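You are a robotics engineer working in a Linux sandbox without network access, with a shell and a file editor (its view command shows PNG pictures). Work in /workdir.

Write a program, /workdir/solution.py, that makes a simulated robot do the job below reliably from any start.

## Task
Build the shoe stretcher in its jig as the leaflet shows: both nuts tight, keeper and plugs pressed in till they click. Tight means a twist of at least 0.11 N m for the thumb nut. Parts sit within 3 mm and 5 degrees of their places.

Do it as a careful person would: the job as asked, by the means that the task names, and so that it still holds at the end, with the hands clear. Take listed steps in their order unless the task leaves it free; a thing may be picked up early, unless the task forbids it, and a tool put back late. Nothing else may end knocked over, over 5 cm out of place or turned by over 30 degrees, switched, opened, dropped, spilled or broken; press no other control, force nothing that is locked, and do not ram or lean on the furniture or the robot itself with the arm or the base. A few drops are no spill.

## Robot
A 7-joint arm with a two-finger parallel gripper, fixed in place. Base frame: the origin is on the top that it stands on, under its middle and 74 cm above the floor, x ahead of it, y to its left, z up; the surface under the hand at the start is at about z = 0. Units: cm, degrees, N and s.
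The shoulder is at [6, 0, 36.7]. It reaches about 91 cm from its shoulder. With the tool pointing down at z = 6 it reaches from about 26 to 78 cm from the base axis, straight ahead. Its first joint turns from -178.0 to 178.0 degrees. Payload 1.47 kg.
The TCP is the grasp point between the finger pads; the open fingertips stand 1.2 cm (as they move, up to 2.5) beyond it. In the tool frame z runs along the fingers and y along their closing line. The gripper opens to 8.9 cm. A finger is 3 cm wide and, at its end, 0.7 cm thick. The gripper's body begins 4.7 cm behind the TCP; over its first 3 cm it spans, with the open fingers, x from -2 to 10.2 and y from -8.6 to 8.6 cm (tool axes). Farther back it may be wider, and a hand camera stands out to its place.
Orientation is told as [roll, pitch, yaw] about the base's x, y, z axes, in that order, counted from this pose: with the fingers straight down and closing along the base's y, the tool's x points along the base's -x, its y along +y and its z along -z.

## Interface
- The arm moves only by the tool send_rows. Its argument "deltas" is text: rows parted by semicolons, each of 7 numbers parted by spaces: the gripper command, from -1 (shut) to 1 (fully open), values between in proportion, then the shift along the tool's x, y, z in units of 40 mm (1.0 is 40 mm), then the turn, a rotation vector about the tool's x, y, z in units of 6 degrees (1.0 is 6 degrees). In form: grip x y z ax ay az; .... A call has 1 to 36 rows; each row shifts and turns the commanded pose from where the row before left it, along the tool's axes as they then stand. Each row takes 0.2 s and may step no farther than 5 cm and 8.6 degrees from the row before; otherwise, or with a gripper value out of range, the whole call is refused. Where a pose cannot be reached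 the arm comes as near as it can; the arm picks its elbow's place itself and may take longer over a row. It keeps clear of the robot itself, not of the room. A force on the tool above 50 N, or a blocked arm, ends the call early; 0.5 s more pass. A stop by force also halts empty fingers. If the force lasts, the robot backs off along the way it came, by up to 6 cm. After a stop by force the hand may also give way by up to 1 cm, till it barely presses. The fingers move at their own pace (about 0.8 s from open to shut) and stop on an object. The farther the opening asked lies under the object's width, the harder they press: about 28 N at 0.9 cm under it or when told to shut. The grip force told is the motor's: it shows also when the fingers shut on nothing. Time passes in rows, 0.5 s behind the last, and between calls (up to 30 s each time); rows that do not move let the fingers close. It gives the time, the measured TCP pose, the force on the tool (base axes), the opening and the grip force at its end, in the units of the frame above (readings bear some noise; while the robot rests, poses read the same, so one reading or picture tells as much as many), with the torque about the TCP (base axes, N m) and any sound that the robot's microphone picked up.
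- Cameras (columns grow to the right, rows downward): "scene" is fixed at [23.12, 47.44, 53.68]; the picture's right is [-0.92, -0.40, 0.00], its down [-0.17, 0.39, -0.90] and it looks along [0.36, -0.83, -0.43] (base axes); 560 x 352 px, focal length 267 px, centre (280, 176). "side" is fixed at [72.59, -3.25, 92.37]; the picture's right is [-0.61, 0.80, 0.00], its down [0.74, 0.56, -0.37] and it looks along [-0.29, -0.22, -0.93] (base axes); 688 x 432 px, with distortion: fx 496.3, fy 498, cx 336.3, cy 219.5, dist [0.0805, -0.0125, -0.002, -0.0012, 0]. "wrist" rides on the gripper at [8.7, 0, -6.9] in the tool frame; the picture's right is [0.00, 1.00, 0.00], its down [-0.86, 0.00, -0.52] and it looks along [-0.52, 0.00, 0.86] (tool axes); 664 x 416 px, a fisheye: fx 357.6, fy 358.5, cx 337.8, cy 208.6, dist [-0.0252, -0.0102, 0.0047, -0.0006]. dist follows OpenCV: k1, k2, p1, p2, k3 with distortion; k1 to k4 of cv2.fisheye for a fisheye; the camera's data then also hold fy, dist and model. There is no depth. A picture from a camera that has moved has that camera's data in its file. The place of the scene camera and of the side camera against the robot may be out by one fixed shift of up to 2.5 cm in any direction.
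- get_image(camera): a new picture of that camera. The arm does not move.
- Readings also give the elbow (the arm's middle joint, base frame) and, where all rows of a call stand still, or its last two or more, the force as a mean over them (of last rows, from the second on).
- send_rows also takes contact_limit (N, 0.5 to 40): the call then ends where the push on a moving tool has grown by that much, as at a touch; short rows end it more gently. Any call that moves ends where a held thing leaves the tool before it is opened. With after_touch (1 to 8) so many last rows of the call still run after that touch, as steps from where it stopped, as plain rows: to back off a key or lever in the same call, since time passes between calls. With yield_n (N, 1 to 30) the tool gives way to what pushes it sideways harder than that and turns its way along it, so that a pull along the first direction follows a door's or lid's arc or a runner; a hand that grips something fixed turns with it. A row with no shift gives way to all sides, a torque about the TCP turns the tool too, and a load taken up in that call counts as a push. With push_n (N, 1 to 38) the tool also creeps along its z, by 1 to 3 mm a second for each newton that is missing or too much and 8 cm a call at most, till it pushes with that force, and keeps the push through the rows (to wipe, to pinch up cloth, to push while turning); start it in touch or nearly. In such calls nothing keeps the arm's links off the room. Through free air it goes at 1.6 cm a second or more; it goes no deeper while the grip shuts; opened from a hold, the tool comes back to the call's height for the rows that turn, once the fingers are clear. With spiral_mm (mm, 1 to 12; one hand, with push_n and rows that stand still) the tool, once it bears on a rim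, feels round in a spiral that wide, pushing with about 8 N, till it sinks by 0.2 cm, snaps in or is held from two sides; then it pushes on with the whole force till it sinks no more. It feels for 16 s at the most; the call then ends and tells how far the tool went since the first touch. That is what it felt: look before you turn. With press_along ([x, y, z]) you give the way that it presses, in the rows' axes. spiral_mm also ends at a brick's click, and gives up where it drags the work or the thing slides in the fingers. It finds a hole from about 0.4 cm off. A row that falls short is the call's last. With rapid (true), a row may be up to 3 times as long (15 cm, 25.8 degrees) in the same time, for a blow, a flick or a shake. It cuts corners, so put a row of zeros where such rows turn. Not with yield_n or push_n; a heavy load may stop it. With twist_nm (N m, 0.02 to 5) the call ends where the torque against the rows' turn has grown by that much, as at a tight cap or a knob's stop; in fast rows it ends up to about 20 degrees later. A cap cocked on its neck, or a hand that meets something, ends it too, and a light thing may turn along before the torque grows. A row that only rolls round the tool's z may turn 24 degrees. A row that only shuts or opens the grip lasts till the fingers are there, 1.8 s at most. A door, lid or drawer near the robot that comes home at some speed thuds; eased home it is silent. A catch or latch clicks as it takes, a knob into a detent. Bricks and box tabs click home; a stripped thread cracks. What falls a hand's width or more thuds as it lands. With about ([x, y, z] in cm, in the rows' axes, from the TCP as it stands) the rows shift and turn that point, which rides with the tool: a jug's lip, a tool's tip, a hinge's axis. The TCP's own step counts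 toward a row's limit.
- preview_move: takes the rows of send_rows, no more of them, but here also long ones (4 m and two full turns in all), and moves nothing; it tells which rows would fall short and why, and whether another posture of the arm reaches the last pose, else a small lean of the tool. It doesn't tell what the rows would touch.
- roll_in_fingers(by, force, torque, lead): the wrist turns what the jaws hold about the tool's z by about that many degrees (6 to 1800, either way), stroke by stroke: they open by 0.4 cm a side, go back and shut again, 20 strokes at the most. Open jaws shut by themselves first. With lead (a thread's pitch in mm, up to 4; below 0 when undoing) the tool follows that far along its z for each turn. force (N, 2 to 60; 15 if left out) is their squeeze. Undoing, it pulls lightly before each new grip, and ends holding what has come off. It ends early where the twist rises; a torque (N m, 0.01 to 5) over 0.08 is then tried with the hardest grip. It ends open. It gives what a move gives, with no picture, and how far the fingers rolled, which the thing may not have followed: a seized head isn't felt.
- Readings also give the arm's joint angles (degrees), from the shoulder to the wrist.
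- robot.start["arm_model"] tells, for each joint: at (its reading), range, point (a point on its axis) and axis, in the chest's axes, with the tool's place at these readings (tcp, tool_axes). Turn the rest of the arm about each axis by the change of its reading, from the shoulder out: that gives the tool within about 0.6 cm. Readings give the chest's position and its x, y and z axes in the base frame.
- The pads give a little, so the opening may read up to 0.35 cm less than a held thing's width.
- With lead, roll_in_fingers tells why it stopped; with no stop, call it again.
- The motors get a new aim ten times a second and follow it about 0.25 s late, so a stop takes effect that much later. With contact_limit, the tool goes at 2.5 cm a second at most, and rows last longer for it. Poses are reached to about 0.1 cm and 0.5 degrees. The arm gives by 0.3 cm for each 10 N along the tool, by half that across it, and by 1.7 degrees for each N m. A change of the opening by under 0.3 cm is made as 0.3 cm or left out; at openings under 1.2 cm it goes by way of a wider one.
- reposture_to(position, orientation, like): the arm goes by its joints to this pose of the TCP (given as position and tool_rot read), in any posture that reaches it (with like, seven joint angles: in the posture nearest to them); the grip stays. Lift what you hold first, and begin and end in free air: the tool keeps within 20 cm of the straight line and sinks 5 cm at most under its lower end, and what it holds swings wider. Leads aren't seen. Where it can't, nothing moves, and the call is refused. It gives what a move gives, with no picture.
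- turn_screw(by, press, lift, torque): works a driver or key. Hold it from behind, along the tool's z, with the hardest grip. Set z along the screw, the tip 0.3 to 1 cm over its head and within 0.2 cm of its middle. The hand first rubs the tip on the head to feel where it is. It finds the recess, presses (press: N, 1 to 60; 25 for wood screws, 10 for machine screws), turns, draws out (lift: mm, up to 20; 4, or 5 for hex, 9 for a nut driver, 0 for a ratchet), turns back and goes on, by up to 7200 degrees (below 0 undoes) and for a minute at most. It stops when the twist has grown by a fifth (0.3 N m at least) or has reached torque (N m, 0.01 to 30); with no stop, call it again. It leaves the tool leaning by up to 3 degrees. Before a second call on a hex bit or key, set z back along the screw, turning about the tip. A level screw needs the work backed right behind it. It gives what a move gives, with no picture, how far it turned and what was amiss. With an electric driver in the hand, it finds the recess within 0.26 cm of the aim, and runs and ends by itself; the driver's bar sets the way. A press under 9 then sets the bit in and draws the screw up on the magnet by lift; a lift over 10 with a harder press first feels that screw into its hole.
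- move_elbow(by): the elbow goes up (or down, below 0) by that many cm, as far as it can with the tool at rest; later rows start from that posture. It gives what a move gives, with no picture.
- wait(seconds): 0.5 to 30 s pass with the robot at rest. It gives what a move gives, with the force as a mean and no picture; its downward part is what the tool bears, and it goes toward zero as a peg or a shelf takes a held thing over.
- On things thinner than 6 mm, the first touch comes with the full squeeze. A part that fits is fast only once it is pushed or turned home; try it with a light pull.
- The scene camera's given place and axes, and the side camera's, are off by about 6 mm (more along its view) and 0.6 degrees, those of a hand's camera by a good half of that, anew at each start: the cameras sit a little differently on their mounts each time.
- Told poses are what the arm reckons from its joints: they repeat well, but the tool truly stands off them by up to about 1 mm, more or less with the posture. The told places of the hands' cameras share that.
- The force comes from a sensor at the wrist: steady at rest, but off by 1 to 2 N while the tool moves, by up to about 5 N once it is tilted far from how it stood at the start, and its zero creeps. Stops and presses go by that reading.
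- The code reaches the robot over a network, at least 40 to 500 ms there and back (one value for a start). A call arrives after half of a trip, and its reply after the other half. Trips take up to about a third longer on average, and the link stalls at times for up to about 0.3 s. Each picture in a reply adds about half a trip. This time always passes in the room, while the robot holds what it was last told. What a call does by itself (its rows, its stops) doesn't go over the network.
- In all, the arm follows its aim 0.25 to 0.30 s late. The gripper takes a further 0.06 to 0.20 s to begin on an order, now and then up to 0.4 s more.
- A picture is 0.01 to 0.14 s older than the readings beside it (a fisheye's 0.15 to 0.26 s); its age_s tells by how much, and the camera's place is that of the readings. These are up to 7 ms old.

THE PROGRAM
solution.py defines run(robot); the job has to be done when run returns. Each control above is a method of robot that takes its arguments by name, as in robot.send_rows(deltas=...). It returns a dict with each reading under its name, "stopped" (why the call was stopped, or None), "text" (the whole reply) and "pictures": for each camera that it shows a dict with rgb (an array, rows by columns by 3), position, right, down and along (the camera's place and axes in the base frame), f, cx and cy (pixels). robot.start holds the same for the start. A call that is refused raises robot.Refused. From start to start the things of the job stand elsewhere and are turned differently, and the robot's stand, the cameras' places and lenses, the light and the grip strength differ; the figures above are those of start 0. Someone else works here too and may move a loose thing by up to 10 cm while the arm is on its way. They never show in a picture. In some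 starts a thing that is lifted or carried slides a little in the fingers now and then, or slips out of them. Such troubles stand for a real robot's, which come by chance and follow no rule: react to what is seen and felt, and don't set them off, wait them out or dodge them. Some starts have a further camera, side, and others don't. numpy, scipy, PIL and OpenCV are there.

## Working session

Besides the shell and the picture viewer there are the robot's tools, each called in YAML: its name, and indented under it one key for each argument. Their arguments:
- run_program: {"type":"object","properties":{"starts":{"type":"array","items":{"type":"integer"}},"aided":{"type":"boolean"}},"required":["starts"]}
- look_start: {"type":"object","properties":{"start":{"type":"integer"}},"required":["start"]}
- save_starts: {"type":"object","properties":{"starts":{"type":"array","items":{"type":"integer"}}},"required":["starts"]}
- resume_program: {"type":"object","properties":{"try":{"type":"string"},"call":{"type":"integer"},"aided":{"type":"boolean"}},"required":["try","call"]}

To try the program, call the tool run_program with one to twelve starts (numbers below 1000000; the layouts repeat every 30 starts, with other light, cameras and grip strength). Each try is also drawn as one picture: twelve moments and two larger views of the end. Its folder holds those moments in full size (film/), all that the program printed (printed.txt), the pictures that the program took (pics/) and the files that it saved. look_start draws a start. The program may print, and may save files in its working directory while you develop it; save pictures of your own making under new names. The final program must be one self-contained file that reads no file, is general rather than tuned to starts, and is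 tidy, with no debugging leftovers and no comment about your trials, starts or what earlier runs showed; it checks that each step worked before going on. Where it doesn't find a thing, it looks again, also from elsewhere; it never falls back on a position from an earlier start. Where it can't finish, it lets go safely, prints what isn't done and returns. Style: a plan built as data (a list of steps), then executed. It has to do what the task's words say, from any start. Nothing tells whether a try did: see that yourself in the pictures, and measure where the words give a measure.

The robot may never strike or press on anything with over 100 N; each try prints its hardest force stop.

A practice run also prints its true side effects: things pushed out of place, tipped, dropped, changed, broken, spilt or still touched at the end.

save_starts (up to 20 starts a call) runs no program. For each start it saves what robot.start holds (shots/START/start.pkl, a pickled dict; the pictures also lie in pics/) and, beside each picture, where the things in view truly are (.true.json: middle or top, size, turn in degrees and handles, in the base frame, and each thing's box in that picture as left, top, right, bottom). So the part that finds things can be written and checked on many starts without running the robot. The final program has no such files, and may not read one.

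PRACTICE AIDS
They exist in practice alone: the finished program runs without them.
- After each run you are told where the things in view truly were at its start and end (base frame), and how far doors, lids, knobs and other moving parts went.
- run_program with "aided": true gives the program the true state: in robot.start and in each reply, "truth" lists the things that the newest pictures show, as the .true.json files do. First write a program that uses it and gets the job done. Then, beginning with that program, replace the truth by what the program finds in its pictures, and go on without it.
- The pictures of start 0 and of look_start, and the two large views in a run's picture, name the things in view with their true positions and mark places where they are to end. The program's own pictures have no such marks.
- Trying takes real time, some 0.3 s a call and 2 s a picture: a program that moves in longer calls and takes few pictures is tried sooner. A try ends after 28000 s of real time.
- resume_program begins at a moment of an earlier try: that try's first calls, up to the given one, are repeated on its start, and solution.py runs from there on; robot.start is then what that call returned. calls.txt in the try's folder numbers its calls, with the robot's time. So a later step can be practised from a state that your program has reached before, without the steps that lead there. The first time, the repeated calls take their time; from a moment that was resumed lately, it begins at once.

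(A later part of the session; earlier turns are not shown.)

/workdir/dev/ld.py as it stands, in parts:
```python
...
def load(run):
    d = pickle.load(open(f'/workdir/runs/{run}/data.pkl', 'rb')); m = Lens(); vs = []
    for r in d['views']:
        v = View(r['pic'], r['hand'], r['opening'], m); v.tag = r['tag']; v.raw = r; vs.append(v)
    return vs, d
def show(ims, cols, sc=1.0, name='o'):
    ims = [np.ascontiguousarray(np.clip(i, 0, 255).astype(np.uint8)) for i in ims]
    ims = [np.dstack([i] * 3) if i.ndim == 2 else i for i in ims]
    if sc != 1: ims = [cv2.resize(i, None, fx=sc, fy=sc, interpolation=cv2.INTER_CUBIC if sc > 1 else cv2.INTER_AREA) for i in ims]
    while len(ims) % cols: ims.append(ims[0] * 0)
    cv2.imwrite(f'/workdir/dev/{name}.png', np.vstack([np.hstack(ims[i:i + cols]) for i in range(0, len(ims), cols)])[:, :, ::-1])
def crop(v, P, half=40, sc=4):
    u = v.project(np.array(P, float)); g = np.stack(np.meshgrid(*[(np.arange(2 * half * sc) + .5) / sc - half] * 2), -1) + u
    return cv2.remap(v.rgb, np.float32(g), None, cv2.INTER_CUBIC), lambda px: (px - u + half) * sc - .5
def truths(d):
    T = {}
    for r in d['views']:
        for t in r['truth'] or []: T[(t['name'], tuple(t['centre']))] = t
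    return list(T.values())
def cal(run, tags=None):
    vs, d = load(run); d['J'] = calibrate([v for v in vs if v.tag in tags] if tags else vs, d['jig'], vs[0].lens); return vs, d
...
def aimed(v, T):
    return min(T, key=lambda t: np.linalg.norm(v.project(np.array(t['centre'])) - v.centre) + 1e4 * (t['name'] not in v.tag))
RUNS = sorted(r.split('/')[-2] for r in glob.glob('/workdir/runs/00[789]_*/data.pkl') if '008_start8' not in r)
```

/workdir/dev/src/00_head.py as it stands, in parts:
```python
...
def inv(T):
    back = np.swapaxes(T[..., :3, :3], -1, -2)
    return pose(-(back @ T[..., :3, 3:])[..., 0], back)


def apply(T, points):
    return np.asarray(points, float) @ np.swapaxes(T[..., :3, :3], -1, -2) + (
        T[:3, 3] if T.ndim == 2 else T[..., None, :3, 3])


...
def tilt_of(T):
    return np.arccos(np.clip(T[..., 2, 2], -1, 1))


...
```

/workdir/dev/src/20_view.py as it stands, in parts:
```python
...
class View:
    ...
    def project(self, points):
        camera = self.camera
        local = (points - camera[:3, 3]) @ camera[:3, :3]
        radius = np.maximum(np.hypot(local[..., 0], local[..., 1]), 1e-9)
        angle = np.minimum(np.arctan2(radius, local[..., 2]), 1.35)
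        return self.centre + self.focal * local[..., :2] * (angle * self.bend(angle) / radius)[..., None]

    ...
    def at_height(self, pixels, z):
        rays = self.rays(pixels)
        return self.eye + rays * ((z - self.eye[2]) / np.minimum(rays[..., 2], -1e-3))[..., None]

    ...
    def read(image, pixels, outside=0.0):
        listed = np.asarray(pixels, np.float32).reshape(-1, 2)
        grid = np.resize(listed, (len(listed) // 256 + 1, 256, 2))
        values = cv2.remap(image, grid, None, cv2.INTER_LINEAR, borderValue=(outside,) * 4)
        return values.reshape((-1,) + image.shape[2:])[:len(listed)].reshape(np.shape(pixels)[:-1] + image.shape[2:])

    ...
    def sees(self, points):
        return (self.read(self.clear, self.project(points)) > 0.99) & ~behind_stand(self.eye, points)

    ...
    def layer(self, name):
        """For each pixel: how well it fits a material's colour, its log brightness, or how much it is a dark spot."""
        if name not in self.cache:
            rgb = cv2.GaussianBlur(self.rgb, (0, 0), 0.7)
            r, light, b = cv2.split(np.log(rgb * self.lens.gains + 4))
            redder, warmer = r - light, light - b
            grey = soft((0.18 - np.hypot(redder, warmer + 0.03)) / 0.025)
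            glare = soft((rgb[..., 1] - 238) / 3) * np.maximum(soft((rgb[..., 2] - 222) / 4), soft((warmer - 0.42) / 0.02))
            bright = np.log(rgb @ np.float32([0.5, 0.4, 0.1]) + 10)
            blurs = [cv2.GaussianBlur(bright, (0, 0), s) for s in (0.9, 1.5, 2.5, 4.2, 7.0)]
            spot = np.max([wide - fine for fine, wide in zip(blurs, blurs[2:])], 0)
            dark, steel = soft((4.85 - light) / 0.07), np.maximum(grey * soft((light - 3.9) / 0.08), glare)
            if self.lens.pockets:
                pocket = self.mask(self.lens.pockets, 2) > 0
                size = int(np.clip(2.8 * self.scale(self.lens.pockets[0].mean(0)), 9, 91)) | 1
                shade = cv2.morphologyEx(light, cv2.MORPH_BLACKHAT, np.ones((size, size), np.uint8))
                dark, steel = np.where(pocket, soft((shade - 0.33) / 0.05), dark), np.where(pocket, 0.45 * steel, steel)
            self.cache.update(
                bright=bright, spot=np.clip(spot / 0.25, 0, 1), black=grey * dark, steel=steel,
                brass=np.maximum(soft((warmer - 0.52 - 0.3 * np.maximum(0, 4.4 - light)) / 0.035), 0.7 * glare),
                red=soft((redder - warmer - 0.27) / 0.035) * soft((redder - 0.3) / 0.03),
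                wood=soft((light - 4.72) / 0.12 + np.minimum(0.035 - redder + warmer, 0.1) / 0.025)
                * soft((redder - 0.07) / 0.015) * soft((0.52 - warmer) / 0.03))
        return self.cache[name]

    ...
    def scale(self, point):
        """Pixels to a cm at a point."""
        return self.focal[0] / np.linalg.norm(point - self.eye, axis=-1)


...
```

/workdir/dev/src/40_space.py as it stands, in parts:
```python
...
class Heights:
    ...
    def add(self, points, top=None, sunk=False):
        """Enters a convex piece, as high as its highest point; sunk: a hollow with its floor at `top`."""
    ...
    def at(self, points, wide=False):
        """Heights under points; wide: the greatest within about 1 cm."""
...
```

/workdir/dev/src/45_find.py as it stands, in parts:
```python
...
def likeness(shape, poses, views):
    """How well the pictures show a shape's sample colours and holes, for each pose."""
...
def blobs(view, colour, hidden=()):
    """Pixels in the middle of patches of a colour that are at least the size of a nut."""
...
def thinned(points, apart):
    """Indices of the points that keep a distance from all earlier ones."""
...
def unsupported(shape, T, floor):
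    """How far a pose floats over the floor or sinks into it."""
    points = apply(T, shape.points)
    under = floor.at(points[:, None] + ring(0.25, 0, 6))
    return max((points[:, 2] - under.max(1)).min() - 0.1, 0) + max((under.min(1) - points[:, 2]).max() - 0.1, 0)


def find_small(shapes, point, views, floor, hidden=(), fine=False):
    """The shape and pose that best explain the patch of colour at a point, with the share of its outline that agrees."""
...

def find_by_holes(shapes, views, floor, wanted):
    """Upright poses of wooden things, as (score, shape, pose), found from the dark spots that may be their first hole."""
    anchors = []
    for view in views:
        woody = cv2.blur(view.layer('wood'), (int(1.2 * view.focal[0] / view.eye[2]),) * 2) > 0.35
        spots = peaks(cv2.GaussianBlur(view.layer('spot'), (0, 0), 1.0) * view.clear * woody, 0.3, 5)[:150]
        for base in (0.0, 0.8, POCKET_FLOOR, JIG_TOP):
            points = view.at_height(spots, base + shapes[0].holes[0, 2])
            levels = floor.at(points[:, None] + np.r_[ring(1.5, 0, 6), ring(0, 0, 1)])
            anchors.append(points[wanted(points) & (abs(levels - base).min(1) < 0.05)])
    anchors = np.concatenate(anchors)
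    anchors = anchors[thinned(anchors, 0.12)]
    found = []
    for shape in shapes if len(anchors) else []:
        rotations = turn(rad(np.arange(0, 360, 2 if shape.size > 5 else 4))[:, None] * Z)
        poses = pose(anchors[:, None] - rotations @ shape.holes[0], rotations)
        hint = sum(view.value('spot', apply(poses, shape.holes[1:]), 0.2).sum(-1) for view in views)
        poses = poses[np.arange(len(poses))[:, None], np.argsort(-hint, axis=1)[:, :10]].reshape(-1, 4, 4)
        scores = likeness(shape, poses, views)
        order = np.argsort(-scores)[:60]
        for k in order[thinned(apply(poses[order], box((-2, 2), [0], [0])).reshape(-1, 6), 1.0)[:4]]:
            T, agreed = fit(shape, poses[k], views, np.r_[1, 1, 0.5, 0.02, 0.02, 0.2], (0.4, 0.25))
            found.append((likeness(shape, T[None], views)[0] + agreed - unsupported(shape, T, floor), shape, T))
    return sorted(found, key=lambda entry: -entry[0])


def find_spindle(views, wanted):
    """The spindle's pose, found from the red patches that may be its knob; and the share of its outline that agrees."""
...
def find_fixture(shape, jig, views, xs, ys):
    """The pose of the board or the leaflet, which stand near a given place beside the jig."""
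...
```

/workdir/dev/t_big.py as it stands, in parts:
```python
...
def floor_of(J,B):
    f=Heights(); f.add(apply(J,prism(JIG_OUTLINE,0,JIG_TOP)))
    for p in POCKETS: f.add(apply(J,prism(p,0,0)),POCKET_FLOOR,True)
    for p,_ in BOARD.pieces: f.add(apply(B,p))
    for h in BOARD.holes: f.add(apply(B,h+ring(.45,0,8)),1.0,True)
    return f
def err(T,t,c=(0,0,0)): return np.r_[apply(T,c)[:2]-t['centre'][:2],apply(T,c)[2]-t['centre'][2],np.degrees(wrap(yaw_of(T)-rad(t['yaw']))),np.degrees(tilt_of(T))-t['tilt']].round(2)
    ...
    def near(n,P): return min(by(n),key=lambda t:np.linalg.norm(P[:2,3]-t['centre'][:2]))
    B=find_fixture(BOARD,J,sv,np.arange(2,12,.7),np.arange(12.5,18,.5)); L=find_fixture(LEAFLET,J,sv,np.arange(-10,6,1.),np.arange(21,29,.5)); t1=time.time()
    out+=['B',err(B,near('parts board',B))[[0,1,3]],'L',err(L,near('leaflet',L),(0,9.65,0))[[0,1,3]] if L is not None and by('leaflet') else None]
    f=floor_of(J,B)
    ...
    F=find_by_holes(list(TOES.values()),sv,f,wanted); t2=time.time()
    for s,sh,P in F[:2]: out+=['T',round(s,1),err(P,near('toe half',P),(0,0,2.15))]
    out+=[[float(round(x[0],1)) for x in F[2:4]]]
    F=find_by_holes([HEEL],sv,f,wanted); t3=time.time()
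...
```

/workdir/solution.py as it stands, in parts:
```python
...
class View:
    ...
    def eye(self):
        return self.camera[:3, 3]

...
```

View /workdir/dev/o.png

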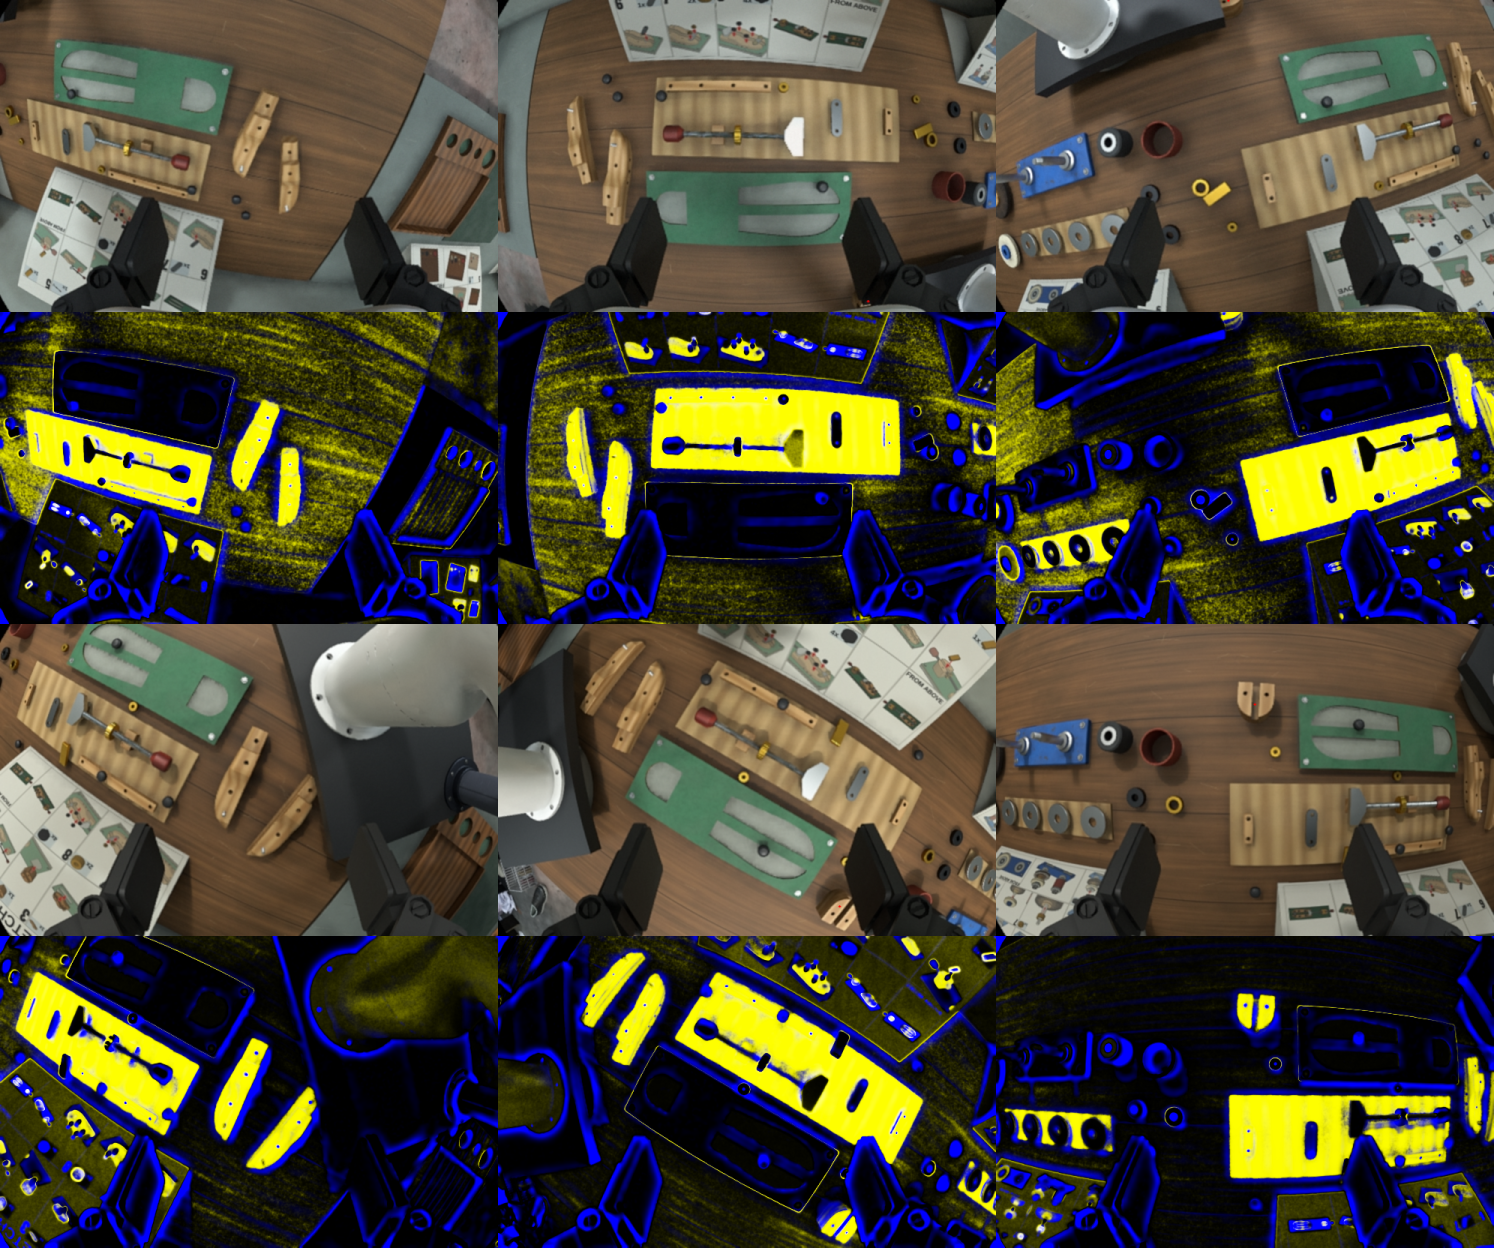

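```bash
cd /workdir/dev; python - <<'E'
s=open('src/45_find.py').read()
s=s.replace('''def find_by_holes(''','''def silhouette(shape, T, views):
    """How well a wooden thing's silhouette is filled with wood and bounded by edges, from 0 to 1."""
    inside, rim = [[0.0]], [[0.0]]
    for view in views:
        mask = view.mask([apply(T, piece) for piece, _ in shape.pieces])
        inside.append(view.layer('wood')[mask * view.clear > 0])
        rim.append(view.layer('edge')[(mask - cv2.erode(mask, None)) * view.clear > 0])
    return 0.5 * (np.concatenate(inside).mean() + np.concatenate(rim).mean())


def find_by_holes(''')
s=s.replace("found.append((likeness(shape, T[None], views)[0] + agreed - unsupported(shape, T, floor), shape, T))",
"found.append((likeness(shape, T[None], views)[0] + agreed + 3 * silhouette(shape, T, views)\n                          - unsupported(shape, T, floor), shape, T))")
open('src/45_find.py','w').write(s)
s=open('src/20_view.py').read()
s=s.replace("                bright=bright, spot=","                edge=np.minimum(np.hypot(*np.gradient(blurs[0])) / 0.08, 1),\n                bright=bright, spot=")
open('src/20_view.py','w').write(s)
s=open('t_big.py').read()
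s=s.replace("""    for s,sh,P in F[:2]: out+=['T',round(s,1),err(P,near('toe half',P),(0,0,2.15))]
    out+=[[float(round(x[0],1)) for x in F[2:4]]]""","""    for t in by('toe half'):
        G=[x for x in F if np.linalg.norm(x[2][:2,3]-t['centre'][:2])<2]
        out+=['T',[float(round(x[0],1)) for x in G[:2]],err(G[0][2],t,(0,0,2.15))]
    out+=[[float(round(x[0],1)) for x in F if np.linalg.norm(x[2][:2,3]-near('toe half',x[2])['centre'][:2])>2][:1]]""")
s=s.replace("out+=['B',err(B","0 and ['B',err(B")
open('t_big.py','w').write(s)
E
time python t_big.py 2>&1 | tail -60
```

```text
start28 T [6.5, 5.9] [ 0.03 -0.05  0.   -0.15  0.32] T [6.3, 5.7] [ 0.04 -0.01 -0.16  0.3   0.29] [2.4] 
    H [5.7, 5.0, 4.7] [ 0.19  0.   -0.01  0.34  0.01] S 0.67 [-0.04 -0.04 -0.1   0.56  0.3 ] [0.3 0.8 0.2 0.5]
start3 T [6.3, 5.7] [ 0.07 -0.   -0.01 -0.11  1.05] T [6.0, 5.6] [ 0.02 -0.08  0.05 -0.51  0.29] [1.6] 
    H [5.8, 4.1, 4.0] [ 0.05  0.02 -0.03 -0.72  0.17] S 0.6 [-0.06 -0.03 -0.1  -0.3   0.57] [0.4 1.2 0.4 0.8]
start12 T [5.7, 5.3] [-0.02 -0.04 -0.03  0.11  0.41] T [6.2, 5.8] [-0.1  -0.07 -0.01  0.12  0.02] [4.1] 
    H [6.0, 4.8, 4.1] [ 0.03 -0.08 -0.08 -0.24  0.13] S 0.79 [-0.02 -0.02 -0.02 -0.15  0.96] [0.3 0.6 0.2 0.6]
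start20 T [6.3, 5.8] [-0.01  0.07 -0.05 -0.17  0.55] T [6.0, 5.6] [ 0.01  0.05 -0.03  0.07  0.49] [2.5] 
    H [5.3, 4.5, 4.2] [-0.08 -0.08 -0.25  0.19  0.07] S 0.62 [ 0.04  0.02 -0.03  0.51 -0.92] [0.3 0.7 0.2 0.5]
start6 T [6.2, 5.8] [-0.08 -0.02  0.14  0.19  0.58] T [5.7, 5.5] [-0.04 -0.04  0.16 -0.11  0.49] [3.6] 
    H [6.4, 5.2, 5.1] [ 0.06 -0.02 -0.09  0.1   0.19] S 0.82 [ 0.05  0.04 -0.06  0.24  0.74] [0.4 1.2 0.4 0.7]
start10 T [5.9, 5.5] [-0.05 -0.02  0.01  0.16  0.92] T [5.5, 5.1] [-0.04 -0.02  0.07 -0.39  0.59] [4.1] 
    H [6.2, 5.0, 4.9] [-0.05  0.   -0.07  0.51  0.11] S 0.68 [-0.03 -0.01 -0.18 -0.2  -0.17] [0.3 0.9 0.3 0.7]
start11 T [5.8, 5.4] [ 0.07  0.14 -0.33  0.12  0.2 ] T [5.0, 3.8] [-0.05  0.1  -0.28 -0.72  0.64] [1.0] 
    H [5.9, 4.9, 4.3] [-0.1  -0.02  0.09 -0.7   0.08] S 0.76 [ 0.15 -0.07 -0.17 -0.38  1.38] [0.3 0.6 0.2 0.6]
start14 T [6.4, 6.0] [ 0.05  0.   -0.08 -0.52  0.35] T [6.1, 5.9] [ 0.01 -0.02 -0.06 -0.61  0.26] [4.1] 
    H [5.8, 5.2, 4.4] [-0.1  -0.1  -0.05  0.    0.26] S 0.65 [ 0.06 -0.   -0.22  0.01  0.74] [0.3 0.8 0.3 0.6]
start15 T [5.2, 4.9] [-0.   -0.04  0.13 -0.82  0.66] T [5.7, 5.3] [ 0.08  0.    0.15 -0.53  0.43] [4.0] 
    H [5.7, 4.9, 4.5] [ 0.09 -0.1  -0.28 -0.54  0.08] S 0.81 [ 0.04 -0.03 -0.01  0.09  2.59] [0.3 1.1 0.3 0.7]
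start16 T [6.1, 5.7] [-0.01 -0.08  0.02 -0.49  0.35] T [5.9, 5.7] [ 0.07 -0.06  0.   -0.61  0.53] [3.8] 
    H [4.5, 3.9, 3.9] [  22.25   45.52   -0.4  -158.78    0.06] S 0.82 [ 0.02 -0.05 -0.02 -0.55  0.53] [0.3 0.9 0.3 0.7]
start19 T [6.3, 5.8] [ 0.02  0.02  0.03 -0.16  0.38] T [6.0, 5.6] [ 0.05 -0.03  0.07 -0.08  0.35] [3.6] 
    H [5.8, 5.3, 4.1] [ 0.17  0.07 -0.27  0.53  0.07] S 0.84 [ 0.06 -0.01 -0.06 -0.07  1.01] [0.3 0.7 0.2 0.6]
start8 T [5.8, 5.2] [-0.11 -0.1   0.04  0.06  0.36] T [5.9, 5.4] [-0.09 -0.04 -0.05 -0.19  0.43] [3.8] 
    H [5.6, 4.4, 3.9] [ 0.02  0.03 -0.07 -0.09  0.07] S 0.54 [-0.03 -0.07  0.02 -0.07 -0.22] [0.2 0.4 0.1 0.4]
start9 T [5.4, 5.1] [ 0.15 -0.12  0.18  0.67  0.63] T [4.8, 4.7] [ 0.26 -0.11  0.05 -0.39  0.42] [2.6] 
    H [5.7, 4.4, 4.0] [-0.2   0.3   0.58 -0.29  0.45] S 0.63 [ 0.07 -0.01 -0.05  0.73 -2.16] [0.3 1.1 0.3 0.7]
real	0m31.638s
user	0m36.546s
sys	0m0.452s
```

```bash
cd /workdir/dev; cat > t_small.py <<'E'
exec(open('t_big.py').read().split("if __name__")[0])
NAMES={'bunion plug':PLUG,'plug':PLUG,'thumb nut':NUT,'keeper':KEEPER,'toe link':LINK}
def scene(r):
    vs,d=cal(r); J=d['J']; T=truths(d); sv=[v for v in vs if v.tag in('survey','over','jig')]
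    B=find_fixture(BOARD,J,sv,np.arange(2,12,.7),np.arange(12.5,18,.5)); L=find_fixture(LEAFLET,J,sv,np.arange(-10,6,1.),np.arange(21,29,.5))
    f=floor_of(J,B); S,q=find_spindle(sv,lambda p:np.hypot(*apply(inv(J),p)[:,:2].T)<32)
    return vs,d,J,T,sv,B,L,f,S
if __name__=='__main__':
  vs,d=load(RUNS[0]); print({t['name'] for t in truths(d)}); print([t for t in truths(d) if 'plug' in t['name']][:2], [t for t in truths(d) if 'keeper' in t['name']], [t for t in truths(d) if 'link' in t['name']], [t for t in truths(d) if 'thumb' in t['name']][:1])
E
python t_small.py
```

```text
{'parts board', 'leaflet', 'brass spacer', 'sanding sleeve', 'knurled nut', 'bunion plug', 'heel block', 'spreader spindle', 'shine caddy', 'toe half', 'toe link', 'thumb nut', 'brass keeper'}
[{'name': 'bunion plug', 'centre': [61.7, -6.4, 1.0], 'size': [1.9, 1.9, 2.0], 'yaw': 74.0, 'tilt': 171, 'foot_top_z': [-0.2, 2.2]}, {'name': 'bunion plug', 'centre': [25.8, -10.1, 1.0], 'size': [1.9, 1.9, 2.0], 'yaw': -45.0, 'tilt': 171, 'foot_top_z': [-0.2, 2.2]}] [{'name': 'brass keeper', 'centre': [29.1, -17.3, 0.9], 'size': [1.8, 4.6, 1.7], 'yaw': 173.0, 'tilt': 0, 'foot_top_z': [0.0, 1.7]}] [{'name': 'toe link', 'centre': [43.1, -13.4, 1.9], 'size': [1.8, 6.2, 0.4], 'yaw': -135.0, 'tilt': 0, 'foot_top_z': [1.7, 2.1]}] [{'name': 'thumb nut', 'centre': [37.4, -32.8, 0.5], 'size': [1.7, 1.7, 1.0], 'yaw': 154.0, 'tilt': 0, 'foot_top_z': [0.0, 1.0]}]
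```

```bash
cd /workdir/dev; cat >> src/45_find.py <<'E'


def spot_small(shapes, views, floor, hidden, wanted):
    """All small things of one colour that the pictures show at wanted places, as (shape, pose, agreement)."""
    points = []
    for view in sorted(views, key=lambda view: view.eye[2]):
        pixels = blobs(view, shapes[0].colour, hidden)
        near = view.at_height(pixels, 1.5)
        near = view.at_height(pixels, floor.at(near, True) + shapes[0].centre[2] * 0.7)
        points.append(near[wanted(near) & view.sees(near) & (np.linalg.norm(near - view.eye, axis=1) < 62)])
    points, found = np.concatenate(points), []
    for point in points[thinned(points, 1.2)]:
        if all(np.linalg.norm((apply(T, shape.centre) - point)[:2]) > min(shape.size, 1.5) for shape, T, _ in found):
            near = sorted((view for view in views if view.sees(point)), key=lambda view: -view.scale(point))[:3]
            shape, T, agreed = find_small(shapes, point, near, floor, hidden)
            if agreed > 0.4 and all(np.linalg.norm(apply(T, shape.centre) - apply(U, other.centre)) > 1.2 for other, U, _ in found):
                found.append((shape, T, agreed))
    return found
E
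cat > t_s2.py <<'E'
exec(open('t_small.py').read().split("if __name__")[0])
NM={'bunion plug':'plug','thumb nut':'thumb nut','brass keeper':'keeper','toe link':'toe link','brass spacer':'spacer','knurled nut':'knurled nut','sanding sleeve':'sleeve'}
ims=[]
for r in sys.argv[1:] or RUNS:
    vs,d,J,T,sv,B,L,f,S=scene(r); t0=time.time()
    def wanted(p): q=apply(inv(J),p); l=apply(inv(L),p); return (abs(q[:,0])<46)&(q[:,1]>-28)&(q[:,1]<40)&~((l[:,1]>0)&(abs(l[:,0])<21))
    hidden=[apply(S,p) for p,_ in SPINDLE.pieces]
    found=[]
    for shapes in ([PLUG,STRANGERS[1],STRANGERS[2]],[NUT,KEEPER,STRANGERS[0]],[LINK]):
        found+=spot_small(shapes,sv,f,hidden,wanted)
    out=[]; used=set()
    for t in T:
        if t['name'] in NM and wanted(np.array([t['centre']]))[0] and t['name']!='sanding sleeve':
            k=min(range(len(found)),key=lambda k:np.linalg.norm(found[k][1][:2,3]-t['centre'][:2]))
            sh,P,a=found[k]; c=apply(P,(sh.points.min(0)+sh.points.max(0))/2); e=np.linalg.norm(c-t['centre'])
            if e>1.5: out.append('MISS '+t['name']); ims+=[crop(v,t['centre'],25,3)[0] for v in sv if v.sees(np.array(t['centre']))][:2]; continue
            used.add(k)
            out.append('%s%s %.1f %.2f%s'%('' if NM[t['name']]==sh.name else 'WRONG '+t['name']+'->',sh.name[:5],e,a,'' if abs(np.degrees(tilt_of(P))-t['tilt'])<20 else ' tilt %d/%d'%(np.degrees(tilt_of(P)),t['tilt'])))
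    for k,(sh,P,a) in enumerate(found):
        if k not in used: out.append('FALSE %s %.2f %s'%(sh.name,a,apply(inv(J),P[:3,3]).round(0))); ims+=[crop(v,P[:3,3],25,3)[0] for v in sv if v.sees(P[:3,3])][:1]
    print(r[4:],'%.1fs'%(time.time()-t0),' | '.join(out))
if ims: show(ims[:60],10)
E
time python t_s2.py
```

```text
Traceback (most recent call last):
  File "/workdir/dev/t_s2.py", line 1, in <module>
    exec(open('t_small.py').read().split("if __name__")[0])
    ~~~~^^^^^^^^^^^^^^^^^^^^^^^^^^^^^^^^^^^^^^^^^^^^^^^^^^^
  File "<string>", line 1
    exec(open('t_big.py').read().split("
                                       ^
SyntaxError: unterminated string literal (detected at line 1)

real	0m0.028s
user	0m0.020s
sys	0m0.008s
```

View /workdir/dev/o.png

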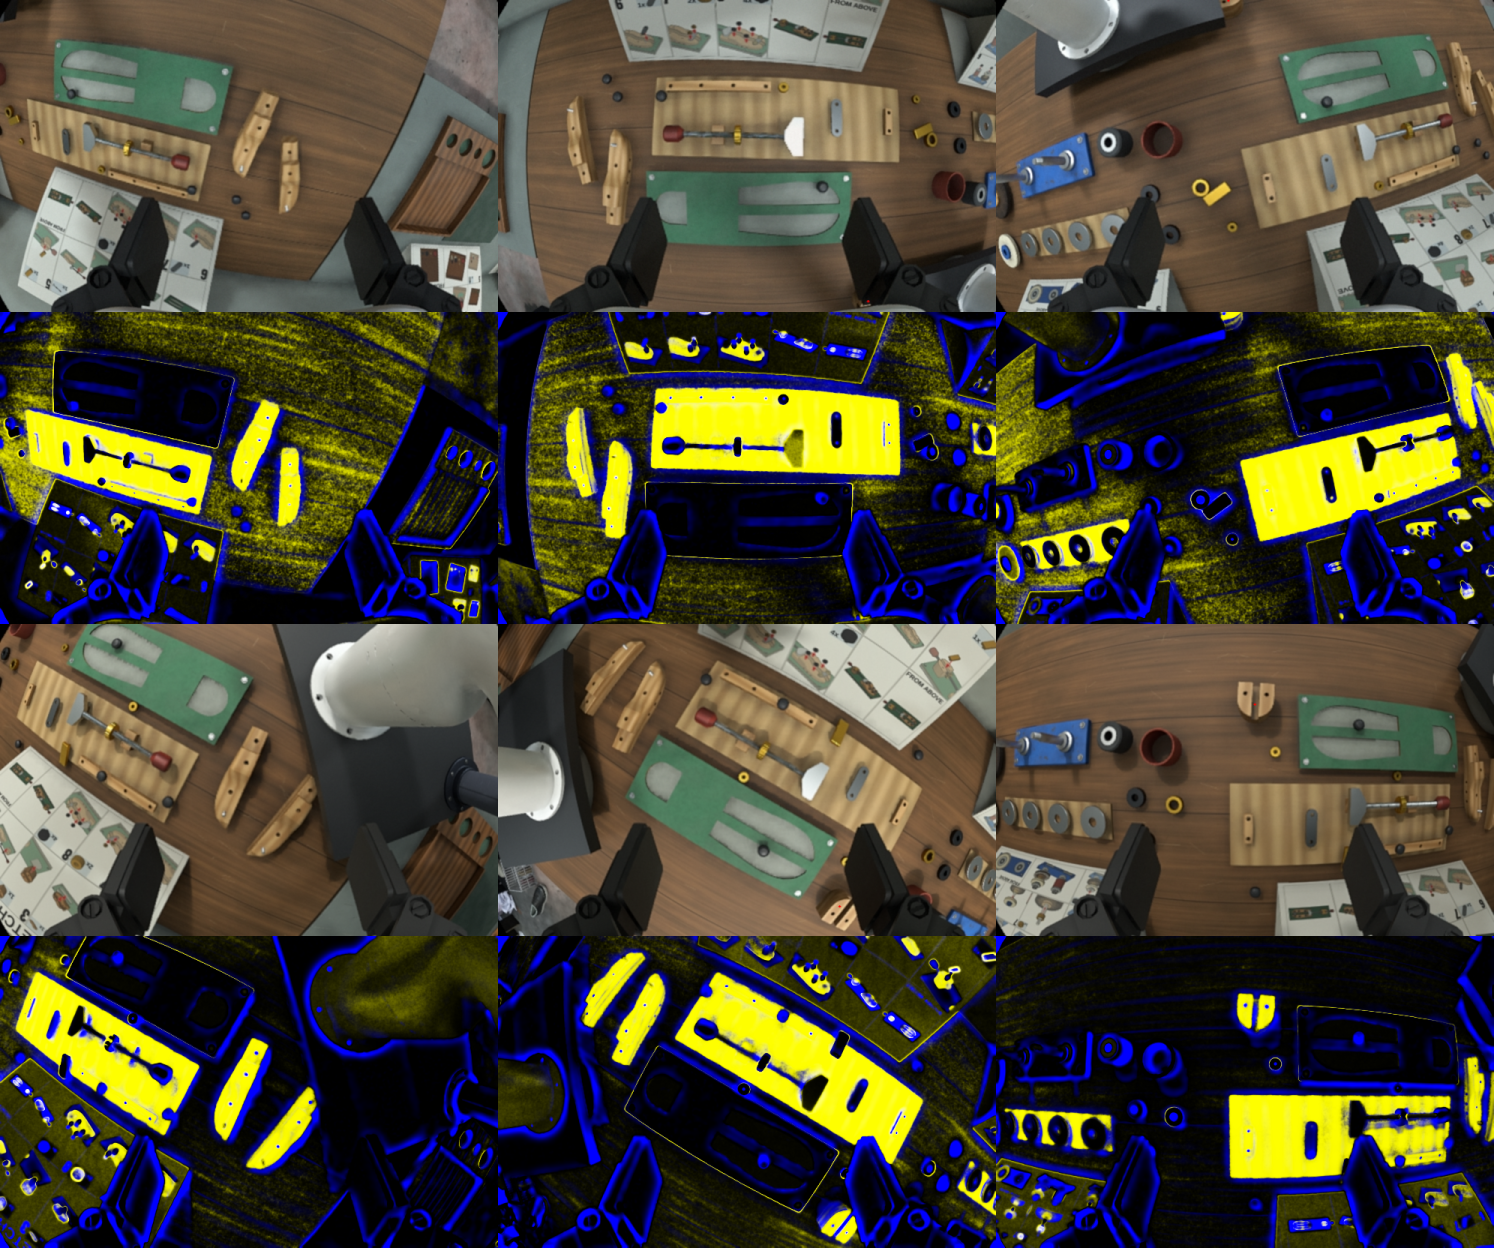

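```bash
cd /workdir/dev; sed -n '2,8p' t_big.py >> ld.py; sed -n '3,7p' t_small.py >> ld.py; tail -13 ld.py | cut -c1-80; sed -i '1s/.*/exec(open("ld.py").read())/' t_s2.py; time python t_s2.py
```

```text
RUNS = sorted(r.split('/')[-2] for r in glob.glob('/workdir/runs/00[789]_*/data.
def floor_of(J,B):
    f=Heights(); f.add(apply(J,prism(JIG_OUTLINE,0,JIG_TOP)))
    for p in POCKETS: f.add(apply(J,prism(p,0,0)),POCKET_FLOOR,True)
    for p,_ in BOARD.pieces: f.add(apply(B,p))
    for h in BOARD.holes: f.add(apply(B,h+ring(.45,0,8)),1.0,True)
    return f
def err(T,t,c=(0,0,0)): return np.r_[apply(T,c)[:2]-t['centre'][:2],apply(T,c)[2
def scene(r):
    vs,d=cal(r); J=d['J']; T=truths(d); sv=[v for v in vs if v.tag in('survey','
    B=find_fixture(BOARD,J,sv,np.arange(2,12,.7),np.arange(12.5,18,.5)); L=find_
    f=floor_of(J,B); S,q=find_spindle(sv,lambda p:np.hypot(*apply(inv(J),p)[:,:2
    return vs,d,J,T,sv,B,L,f,S
start28 1.9s toe l 0.1 0.94 | keepe 0.6 0.64 tilt 179/0 | thumb 0.1 0.83 tilt 90/0 | plug 0.4 0.56 tilt 89/171 | plug 0.5 0.54 tilt 139/171 | thumb 0.2 0.73 | plug 0.5 0.55 tilt 52/0 | plug 0.5 0.65 tilt 52/171 | space 0.2 0.86 | WRONG knurled nut->plug 0.8 0.42 tilt 53/0 | WRONG knurled nut->plug 0.7 0.54 tilt 53/0
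start3 2.0s toe l 0.2 0.95 tilt 179/0 | keepe 0.1 0.77 | thumb 0.2 0.70 tilt 90/0 | plug 0.2 0.63 tilt 52/0 | plug 0.3 0.60 tilt 139/171 | thumb 0.2 0.80 tilt 90/0 | plug 0.9 0.60 tilt 138/6 | plug 0.5 0.59 tilt 89/0 | space 0.1 0.71 | knurl 0.2 0.82 | knurl 0.2 0.87 | FALSE plug 0.66 [16. 15.  3.] | FALSE plug 0.41 [ 3. -1.  1.] | FALSE drum 0.68 [ 38. -20.   0.] | FALSE plug 0.47 [16. 17.  3.] | FALSE plug 0.41 [-24.  39.   2.]
start12 1.7s toe l 0.2 0.96 tilt 179/0 | keepe 0.3 0.74 | MISS thumb nut | plug 0.2 0.86 tilt 52/0 | plug 0.3 0.87 tilt 52/0 | thumb 0.1 0.69 tilt 90/0 | plug 0.3 0.65 tilt 90/0 | plug 0.2 0.87 tilt 52/0 | space 0.1 0.83 | MISS knurled nut | knurl 0.2 0.82 | FALSE plug 0.57 [41. 18.  3.]
start20 2.0s toe l 0.2 0.98 tilt 179/0 | keepe 0.4 0.64 | thumb 0.2 0.74 tilt 89/0 | plug 0.2 0.68 tilt 52/0 | plug 0.2 0.69 tilt 52/0 | thumb 0.2 0.85 tilt 90/0 | plug 0.4 0.82 | plug 0.3 0.58 tilt 89/0 | space 0.3 0.82 | knurl 0.5 0.74 | knurl 0.5 0.76 | FALSE plug 0.51 [16. 16.  1.]
start6 3.0s toe l 0.2 0.99 tilt 179/0 | keepe 0.3 0.70 | thumb 0.1 0.66 tilt 90/0 | plug 0.2 0.64 tilt 52/0 | plug 0.2 0.60 tilt 90/0 | thumb 0.1 0.70 tilt 90/0 | plug 0.5 0.53 tilt 53/180 | plug 0.2 0.71 tilt 53/0 | space 0.2 0.73 | knurl 0.5 0.60 | knurl 0.6 0.77 | FALSE drum 0.45 [ 44. -15.  -0.] | FALSE toe link 0.40 [46. 28.  0.]
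start10 3.1s toe l 0.2 0.95 tilt 179/0 | keepe 0.3 0.85 | thumb 0.1 0.71 tilt 89/0 | plug 0.3 0.67 tilt 52/0 | plug 0.2 0.69 tilt 52/0 | thumb 0.0 0.74 tilt 89/0 | plug 0.3 0.66 tilt 89/0 | plug 0.2 0.66 tilt 52/0 | space 0.3 0.80 | knurl 0.9 0.66 | knurl 0.3 0.69 | FALSE plug 0.42 [8. 3. 0.] | FALSE plug 0.41 [14. 14.  1.] | FALSE toe link 0.56 [46. 36.  0.] | FALSE toe link 0.76 [ -9. -27.   1.]
start11 2.3s toe l 0.3 0.85 tilt 179/0 | keepe 0.6 0.71 | thumb 0.2 0.52 tilt 90/0 | MISS bunion plug | plug 0.5 0.65 tilt 52/0 | thumb 0.1 0.83 tilt 89/0 | MISS bunion plug | plug 0.3 0.63 tilt 90/0 | space 0.3 0.72 | MISS knurled nut | MISS knurled nut | FALSE knurled nut 0.59 [45. 11. -1.]
start14 2.4s toe l 0.2 0.96 tilt 179/0 | keepe 0.1 0.87 | thumb 0.1 0.76 tilt 90/0 | plug 0.1 0.67 tilt 53/0 | plug 0.3 0.61 tilt 52/0 | thumb 0.2 0.81 tilt 90/0 | plug 0.2 0.70 tilt 52/0 | plug 0.2 0.60 tilt 89/0 | space 0.1 0.90 | MISS knurled nut | MISS knurled nut | FALSE plug 0.49 [-1.  0.  2.] | FALSE plug 0.64 [15. 17.  3.] | FALSE plug 0.64 [43. 10.  3.]
start15 3.3s toe l 0.1 0.96 tilt 179/0 | keepe 0.3 0.72 tilt 52/0 | thumb 0.2 0.81 tilt 90/0 | plug 0.7 0.73 tilt 52/147 | plug 1.0 0.45 tilt 138/0 | thumb 0.4 0.79 tilt 90/0 | plug 0.3 0.64 tilt 53/0 | plug 0.2 0.69 tilt 52/0 | space 0.4 0.75 | MISS knurled nut | knurl 0.5 0.69 | FALSE plug 0.44 [14. 15.  1.] | FALSE plug 0.40 [14. 15.  3.] | FALSE plug 0.56 [41. 19.  3.] | FALSE toe link 0.68 [-19. -24.   0.]
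start16 3.1s toe l 0.2 0.97 tilt 179/0 | keepe 0.1 0.75 | thumb 0.4 0.62 tilt 90/0 | MISS bunion plug | MISS bunion plug | thumb 0.2 0.71 tilt 90/0 | plug 0.2 0.58 tilt 52/0 | plug 0.3 0.65 tilt 52/0 | knurl 0.7 0.67 | WRONG brass spacer->keepe 1.0 0.51 | knurl 0.1 0.78
start19 2.3s toe l 0.2 0.97 tilt 179/0 | keepe 0.5 0.56 tilt 90/0 | thumb 0.2 0.81 tilt 90/45 | MISS bunion plug | plug 0.5 0.65 tilt 139/0 | MISS thumb nut | plug 0.2 0.69 tilt 52/0 | plug 0.3 0.74 tilt 52/0 | space 0.9 0.81 | knurl 0.8 0.70 | knurl 0.6 0.74 | FALSE plug 0.43 [14. 15.  1.]
start8 2.9s toe l 0.2 0.98 tilt 179/0 | keepe 0.2 0.82 | thumb 0.1 0.65 | plug 0.1 0.75 | plug 0.8 0.87 | thumb 0.1 0.49 tilt 89/0 | MISS bunion plug | MISS bunion plug | space 0.1 0.65 | WRONG knurled nut->plug 1.4 0.58 tilt 139/0 | knurl 0.1 0.65 | FALSE toe link 0.54 [ -9. -19.   0.]
start9 2.7s toe l 0.3 0.98 tilt 179/0 | keepe 0.4 0.69 tilt 52/0 | thumb 0.2 0.82 tilt 90/0 | plug 0.3 0.78 tilt 52/0 | plug 0.2 0.93 | thumb 0.3 0.50 tilt 90/0 | plug 0.7 0.53 tilt 89/0 | plug 0.5 0.54 tilt 89/0 | space 0.6 0.67 | MISS knurled nut | knurl 0.9 0.57 | FALSE plug 0.51 [41. 18.  1.] | FALSE toe link 0.57 [-14. -25.   0.]
real	0m56.262s
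user	1m0.932s
sys	0m0.300s
```

```bash
cd /workdir/dev; cat >> ld.py <<'E'
def draw(im, to, v, sh, P, col=(255,0,255)):
    for p,c in sh.pieces:
        cv2.polylines(im,[np.int32(16*cv2.convexHull(np.float32(to(v.project(apply(P,p))))))],True,col,1,cv2.LINE_AA,4)
    return im
def tile(v,sh,P,half=1.9,size=120,layer=None,c=None):
    c=apply(P,sh.centre) if c is None else c; h=max(half,sh.size*1.15)*v.scale(c); u=v.project(c); sc=size/2/h
    g=np.float32((np.stack(np.meshgrid(*[np.arange(size)]*2),-1)-size/2)/sc+u); to=lambda px:(px-u)*sc+size/2
    im=np.ascontiguousarray(np.clip(cv2.remap(v.rgb,g,None,cv2.INTER_CUBIC)*1.3,0,255).astype(np.uint8))
    m=np.dstack([cv2.remap(np.float32(v.layer(layer or sh.colour or 'wood')),g,None,cv2.INTER_LINEAR)*200]*3).astype(np.uint8)
    return [im,draw(np.ascontiguousarray(m),to,v,sh,P)]
E
cat > t_s3.py <<'E'
exec(open("ld.py").read())
NM={'bunion plug':[PLUG],'thumb nut':[NUT],'brass keeper':[KEEPER],'toe link':[LINK]}
ims=[]; only=sys.argv[1]
for r in sys.argv[2:] or RUNS:
    vs,d,J,T,sv,B,L,f,S=scene(r); hidden=[apply(S,p) for p,_ in SPINDLE.pieces]; out=[]
    for t in T:
        if t['name'] not in NM or only not in t['name']: continue
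        cv=[v for v in vs if v.tag==t['name'] and aimed(v,T) is t]
        if not cv: continue
        t0=time.time(); sh,P,a=find_small(NM[t['name']],np.array(t['centre'])+[.3,-.2,.2],cv,f,hidden,True)
        if sh is None: out.append('NONE'); continue
        c=apply(P,(sh.points.min(0)+sh.points.max(0))/2); tl=np.degrees(tilt_of(P))
        out.append('%s a%.2f tilt %d/%d n%d%s'%((c-t['centre']).round(2),a,tl,t['tilt'],len(cv),' <<<<' if abs(tl-t['tilt'])>12 else ''))
        if abs(tl-t['tilt'])>12 or a<.5:
            for v in (cv+cv)[:2]: ims+=tile(v,sh,P)
    print(r[4:],'%.1fs'%(time.time()-t0),' | '.join(out))
if ims: show(ims[:96],12)
E
time python t_s3.py plug
```

```text
start28 0.1s [0.15 0.1  0.15] a0.71 tilt 139/171 n2 <<<< | [ 0.17  0.06 -0.41] a0.58 tilt 52/171 n2 <<<< | [ 0.03 -0.11 -0.07] a0.79 tilt 0/0 n2 | [ 0.04 -0.13 -0.04] a0.94 tilt 179/171 n2
start3 0.1s [-0.37 -0.16  0.2 ] a0.71 tilt 138/171 n2 <<<< | [-0.13 -0.33  0.47] a0.53 tilt 133/6 n2 <<<<
start12 0.2s [-0.04  0.01  0.46] a0.95 tilt 179/0 n2 <<<< | [-0.04 -0.07 -0.14] a0.90 tilt 0/0 n2
start20 0.1s [-0.13  0.21 -0.  ] a0.95 tilt 37/0 n2 <<<< | [-0.1   0.08  0.12] a0.80 tilt 179/139 n2 <<<<
start6 0.2s [-0.1  -0.1  -0.33] a0.72 tilt 52/180 n2 <<<< | [ 0.27 -0.17  0.05] a0.78 tilt 52/0 n2 <<<<
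start10 1.9s 
start11 0.1s [ 0.13 -0.02 -0.13] a0.78 tilt 52/0 n2 <<<<
start14 0.1s [ 0.46  0.17 -0.01] a0.86 tilt 89/0 n1 <<<< | [-0.22 -0.14 -0.05] a0.68 tilt 34/0 n2 <<<<
start15 0.2s [ 0.08 -0.34  0.18] a0.55 tilt 90/147 n2 <<<< | [ 0.08 -0.01 -0.16] a0.83 tilt 0/0 n2 | [-0.05 -0.03 -0.08] a0.72 tilt 52/0 n2 <<<<
start16 0.1s [-0.26 -0.01 -0.12] a0.69 tilt 52/0 n2 <<<< | [ 0.41 -0.03  0.04] a0.79 tilt 89/0 n1 <<<<
start19 0.2s [ 0.06  0.07 -0.07] a0.86 tilt 16/0 n2 <<<<
start8 0.2s [ 0.    0.09 -0.18] a0.70 tilt 90/96 n2 | [-0.18 -0.09 -0.01] a0.91 tilt 52/50 n2 | [-0.07  0.01  0.  ] a0.84 tilt 179/180 n2 | [-0.05  0.03 -0.13] a0.73 tilt 90/93 n2
start9 0.1s [-0.04 -0.1   0.06] a0.87 tilt 0/0 n2 | [ 0.2   0.11 -0.14] a0.77 tilt 35/0 n2 <<<<
real	0m29.116s
user	0m33.994s
sys	0m0.416s
```

View /workdir/dev/o.png

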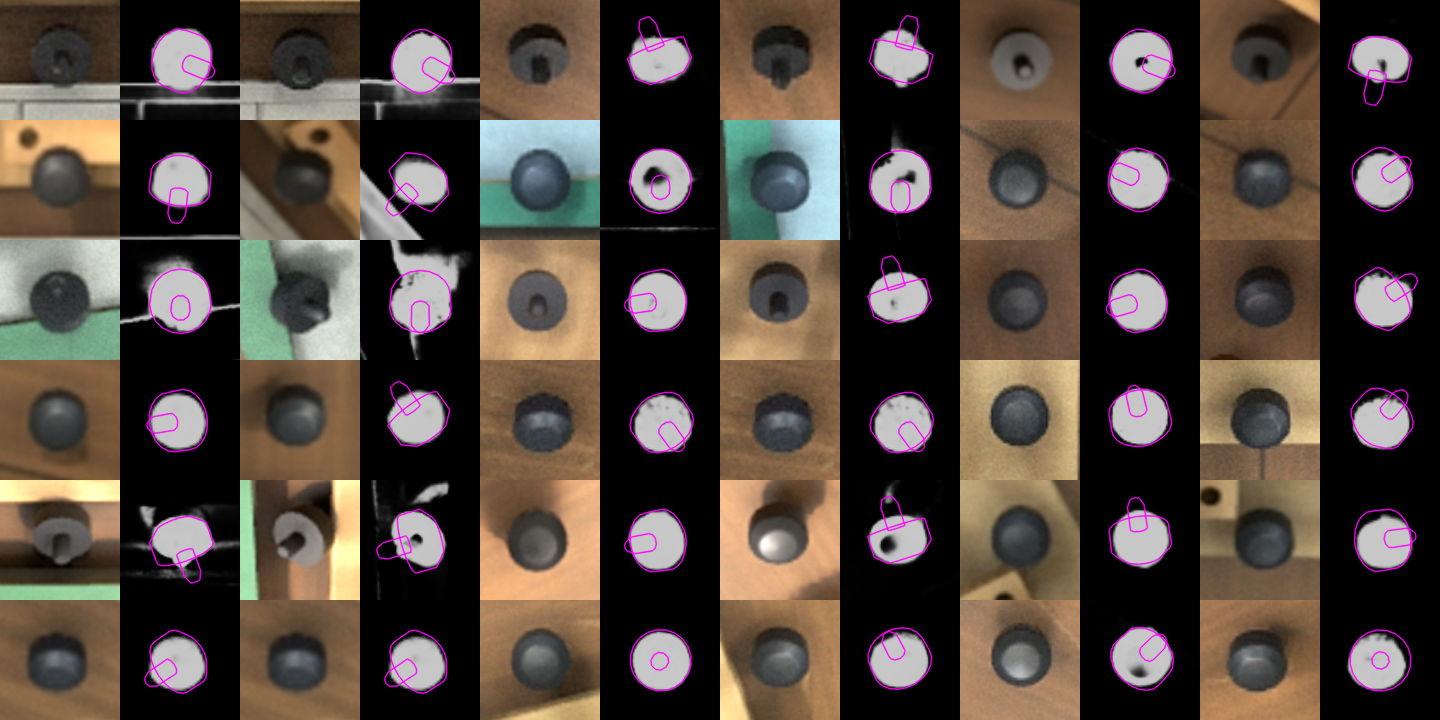

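```bash
cd /workdir/dev; sed -n 1,40p lay.py | cut -c1-220; python - <<'E'
import json,glob,collections
c=collections.Counter()
for s in range(30):
    names={}
    for f in glob.glob(f'/workdir/shots/{s}/**/*.true.json',recursive=True):
        d=json.load(open(f)); d=d if isinstance(d,list) else d.get('things',d)
        for t in d: names[(t['name'],tuple(t.get('centre',t.get('top',[0]))))]=t
    for (n,_),t in names.items(): c[(n,tuple(t['size']))]+=1
for k,v in sorted(c.items()): print(k,v)
E
```

```text
import pickle, json, glob, numpy as np
def things(s):
    th={}
    for f in glob.glob(f'/workdir/shots/{s}/pics/*.true.json'):
        for t in json.load(open(f))['things']:
            th[(t['name'],tuple(t['centre']))]=t
    return [th[k] for k in sorted(th)]
if __name__=='__main__':
  ab={'brass keeper':'K','bunion plug':'P','heel block':'H','spreader spindle':'S','thumb nut':'N','toe half':'T','toe link':'L'}
  for s in range(30):
    th=things(s)
    L=[t for t in th if t['name']=='toe link'][0]
    a=np.radians(L['yaw']); R=np.array([[np.cos(a),np.sin(a)],[-np.sin(a),np.cos(a)]]); o=np.array(L['centre'][:2])
    b=R@(-o)
    out=f"{s} base({b[0]:.0f},{b[1]:.0f}) yaw{L['yaw']:.0f} "
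    for t in th:
        if t['name'] in ab and t['name']!='toe link':
            p=R@(np.array(t['centre'][:2])-o)
            r=np.hypot(*t['centre'][:2])
            out+=f"{ab[t['name']]}({p[0]:.0f},{p[1]:.0f},{t['centre'][2]}"+(f" t{t['tilt']}" if t['tilt'] else '')+(f" y{(t['yaw']-L['yaw']+180)%360-180:.0f}" if t['name'] in('toe half','spreader spindle') else '')+(f" R
    print(out, 'Lt',L['tilt'],L['centre'][2])
('brass keeper', (1.8, 4.6, 1.7)) 30
('brass spacer', (2.8, 2.8, 1.4)) 13
('bunion plug', (1.9, 1.9, 2.0)) 120
('heel block', (5.4, 5.4, 4.6)) 30
('knurled nut', (3.4, 3.4, 1.4)) 6
('leaflet', (42.0, 19.3, 26.5)) 14
('parts board', (43.5, 13.5, 2.5)) 23
('rubber drum', (5.0, 5.0, 5.0)) 5
('sanding sleeve', (5.6, 5.6, 5.0)) 14
('spreader spindle', (21.6, 5.8, 3.0)) 30
('thumb nut', (1.7, 1.7, 1.0)) 60
('toe half', (16.5, 3.6, 4.3)) 60
('toe link', (1.8, 6.2, 0.4)) 30
```

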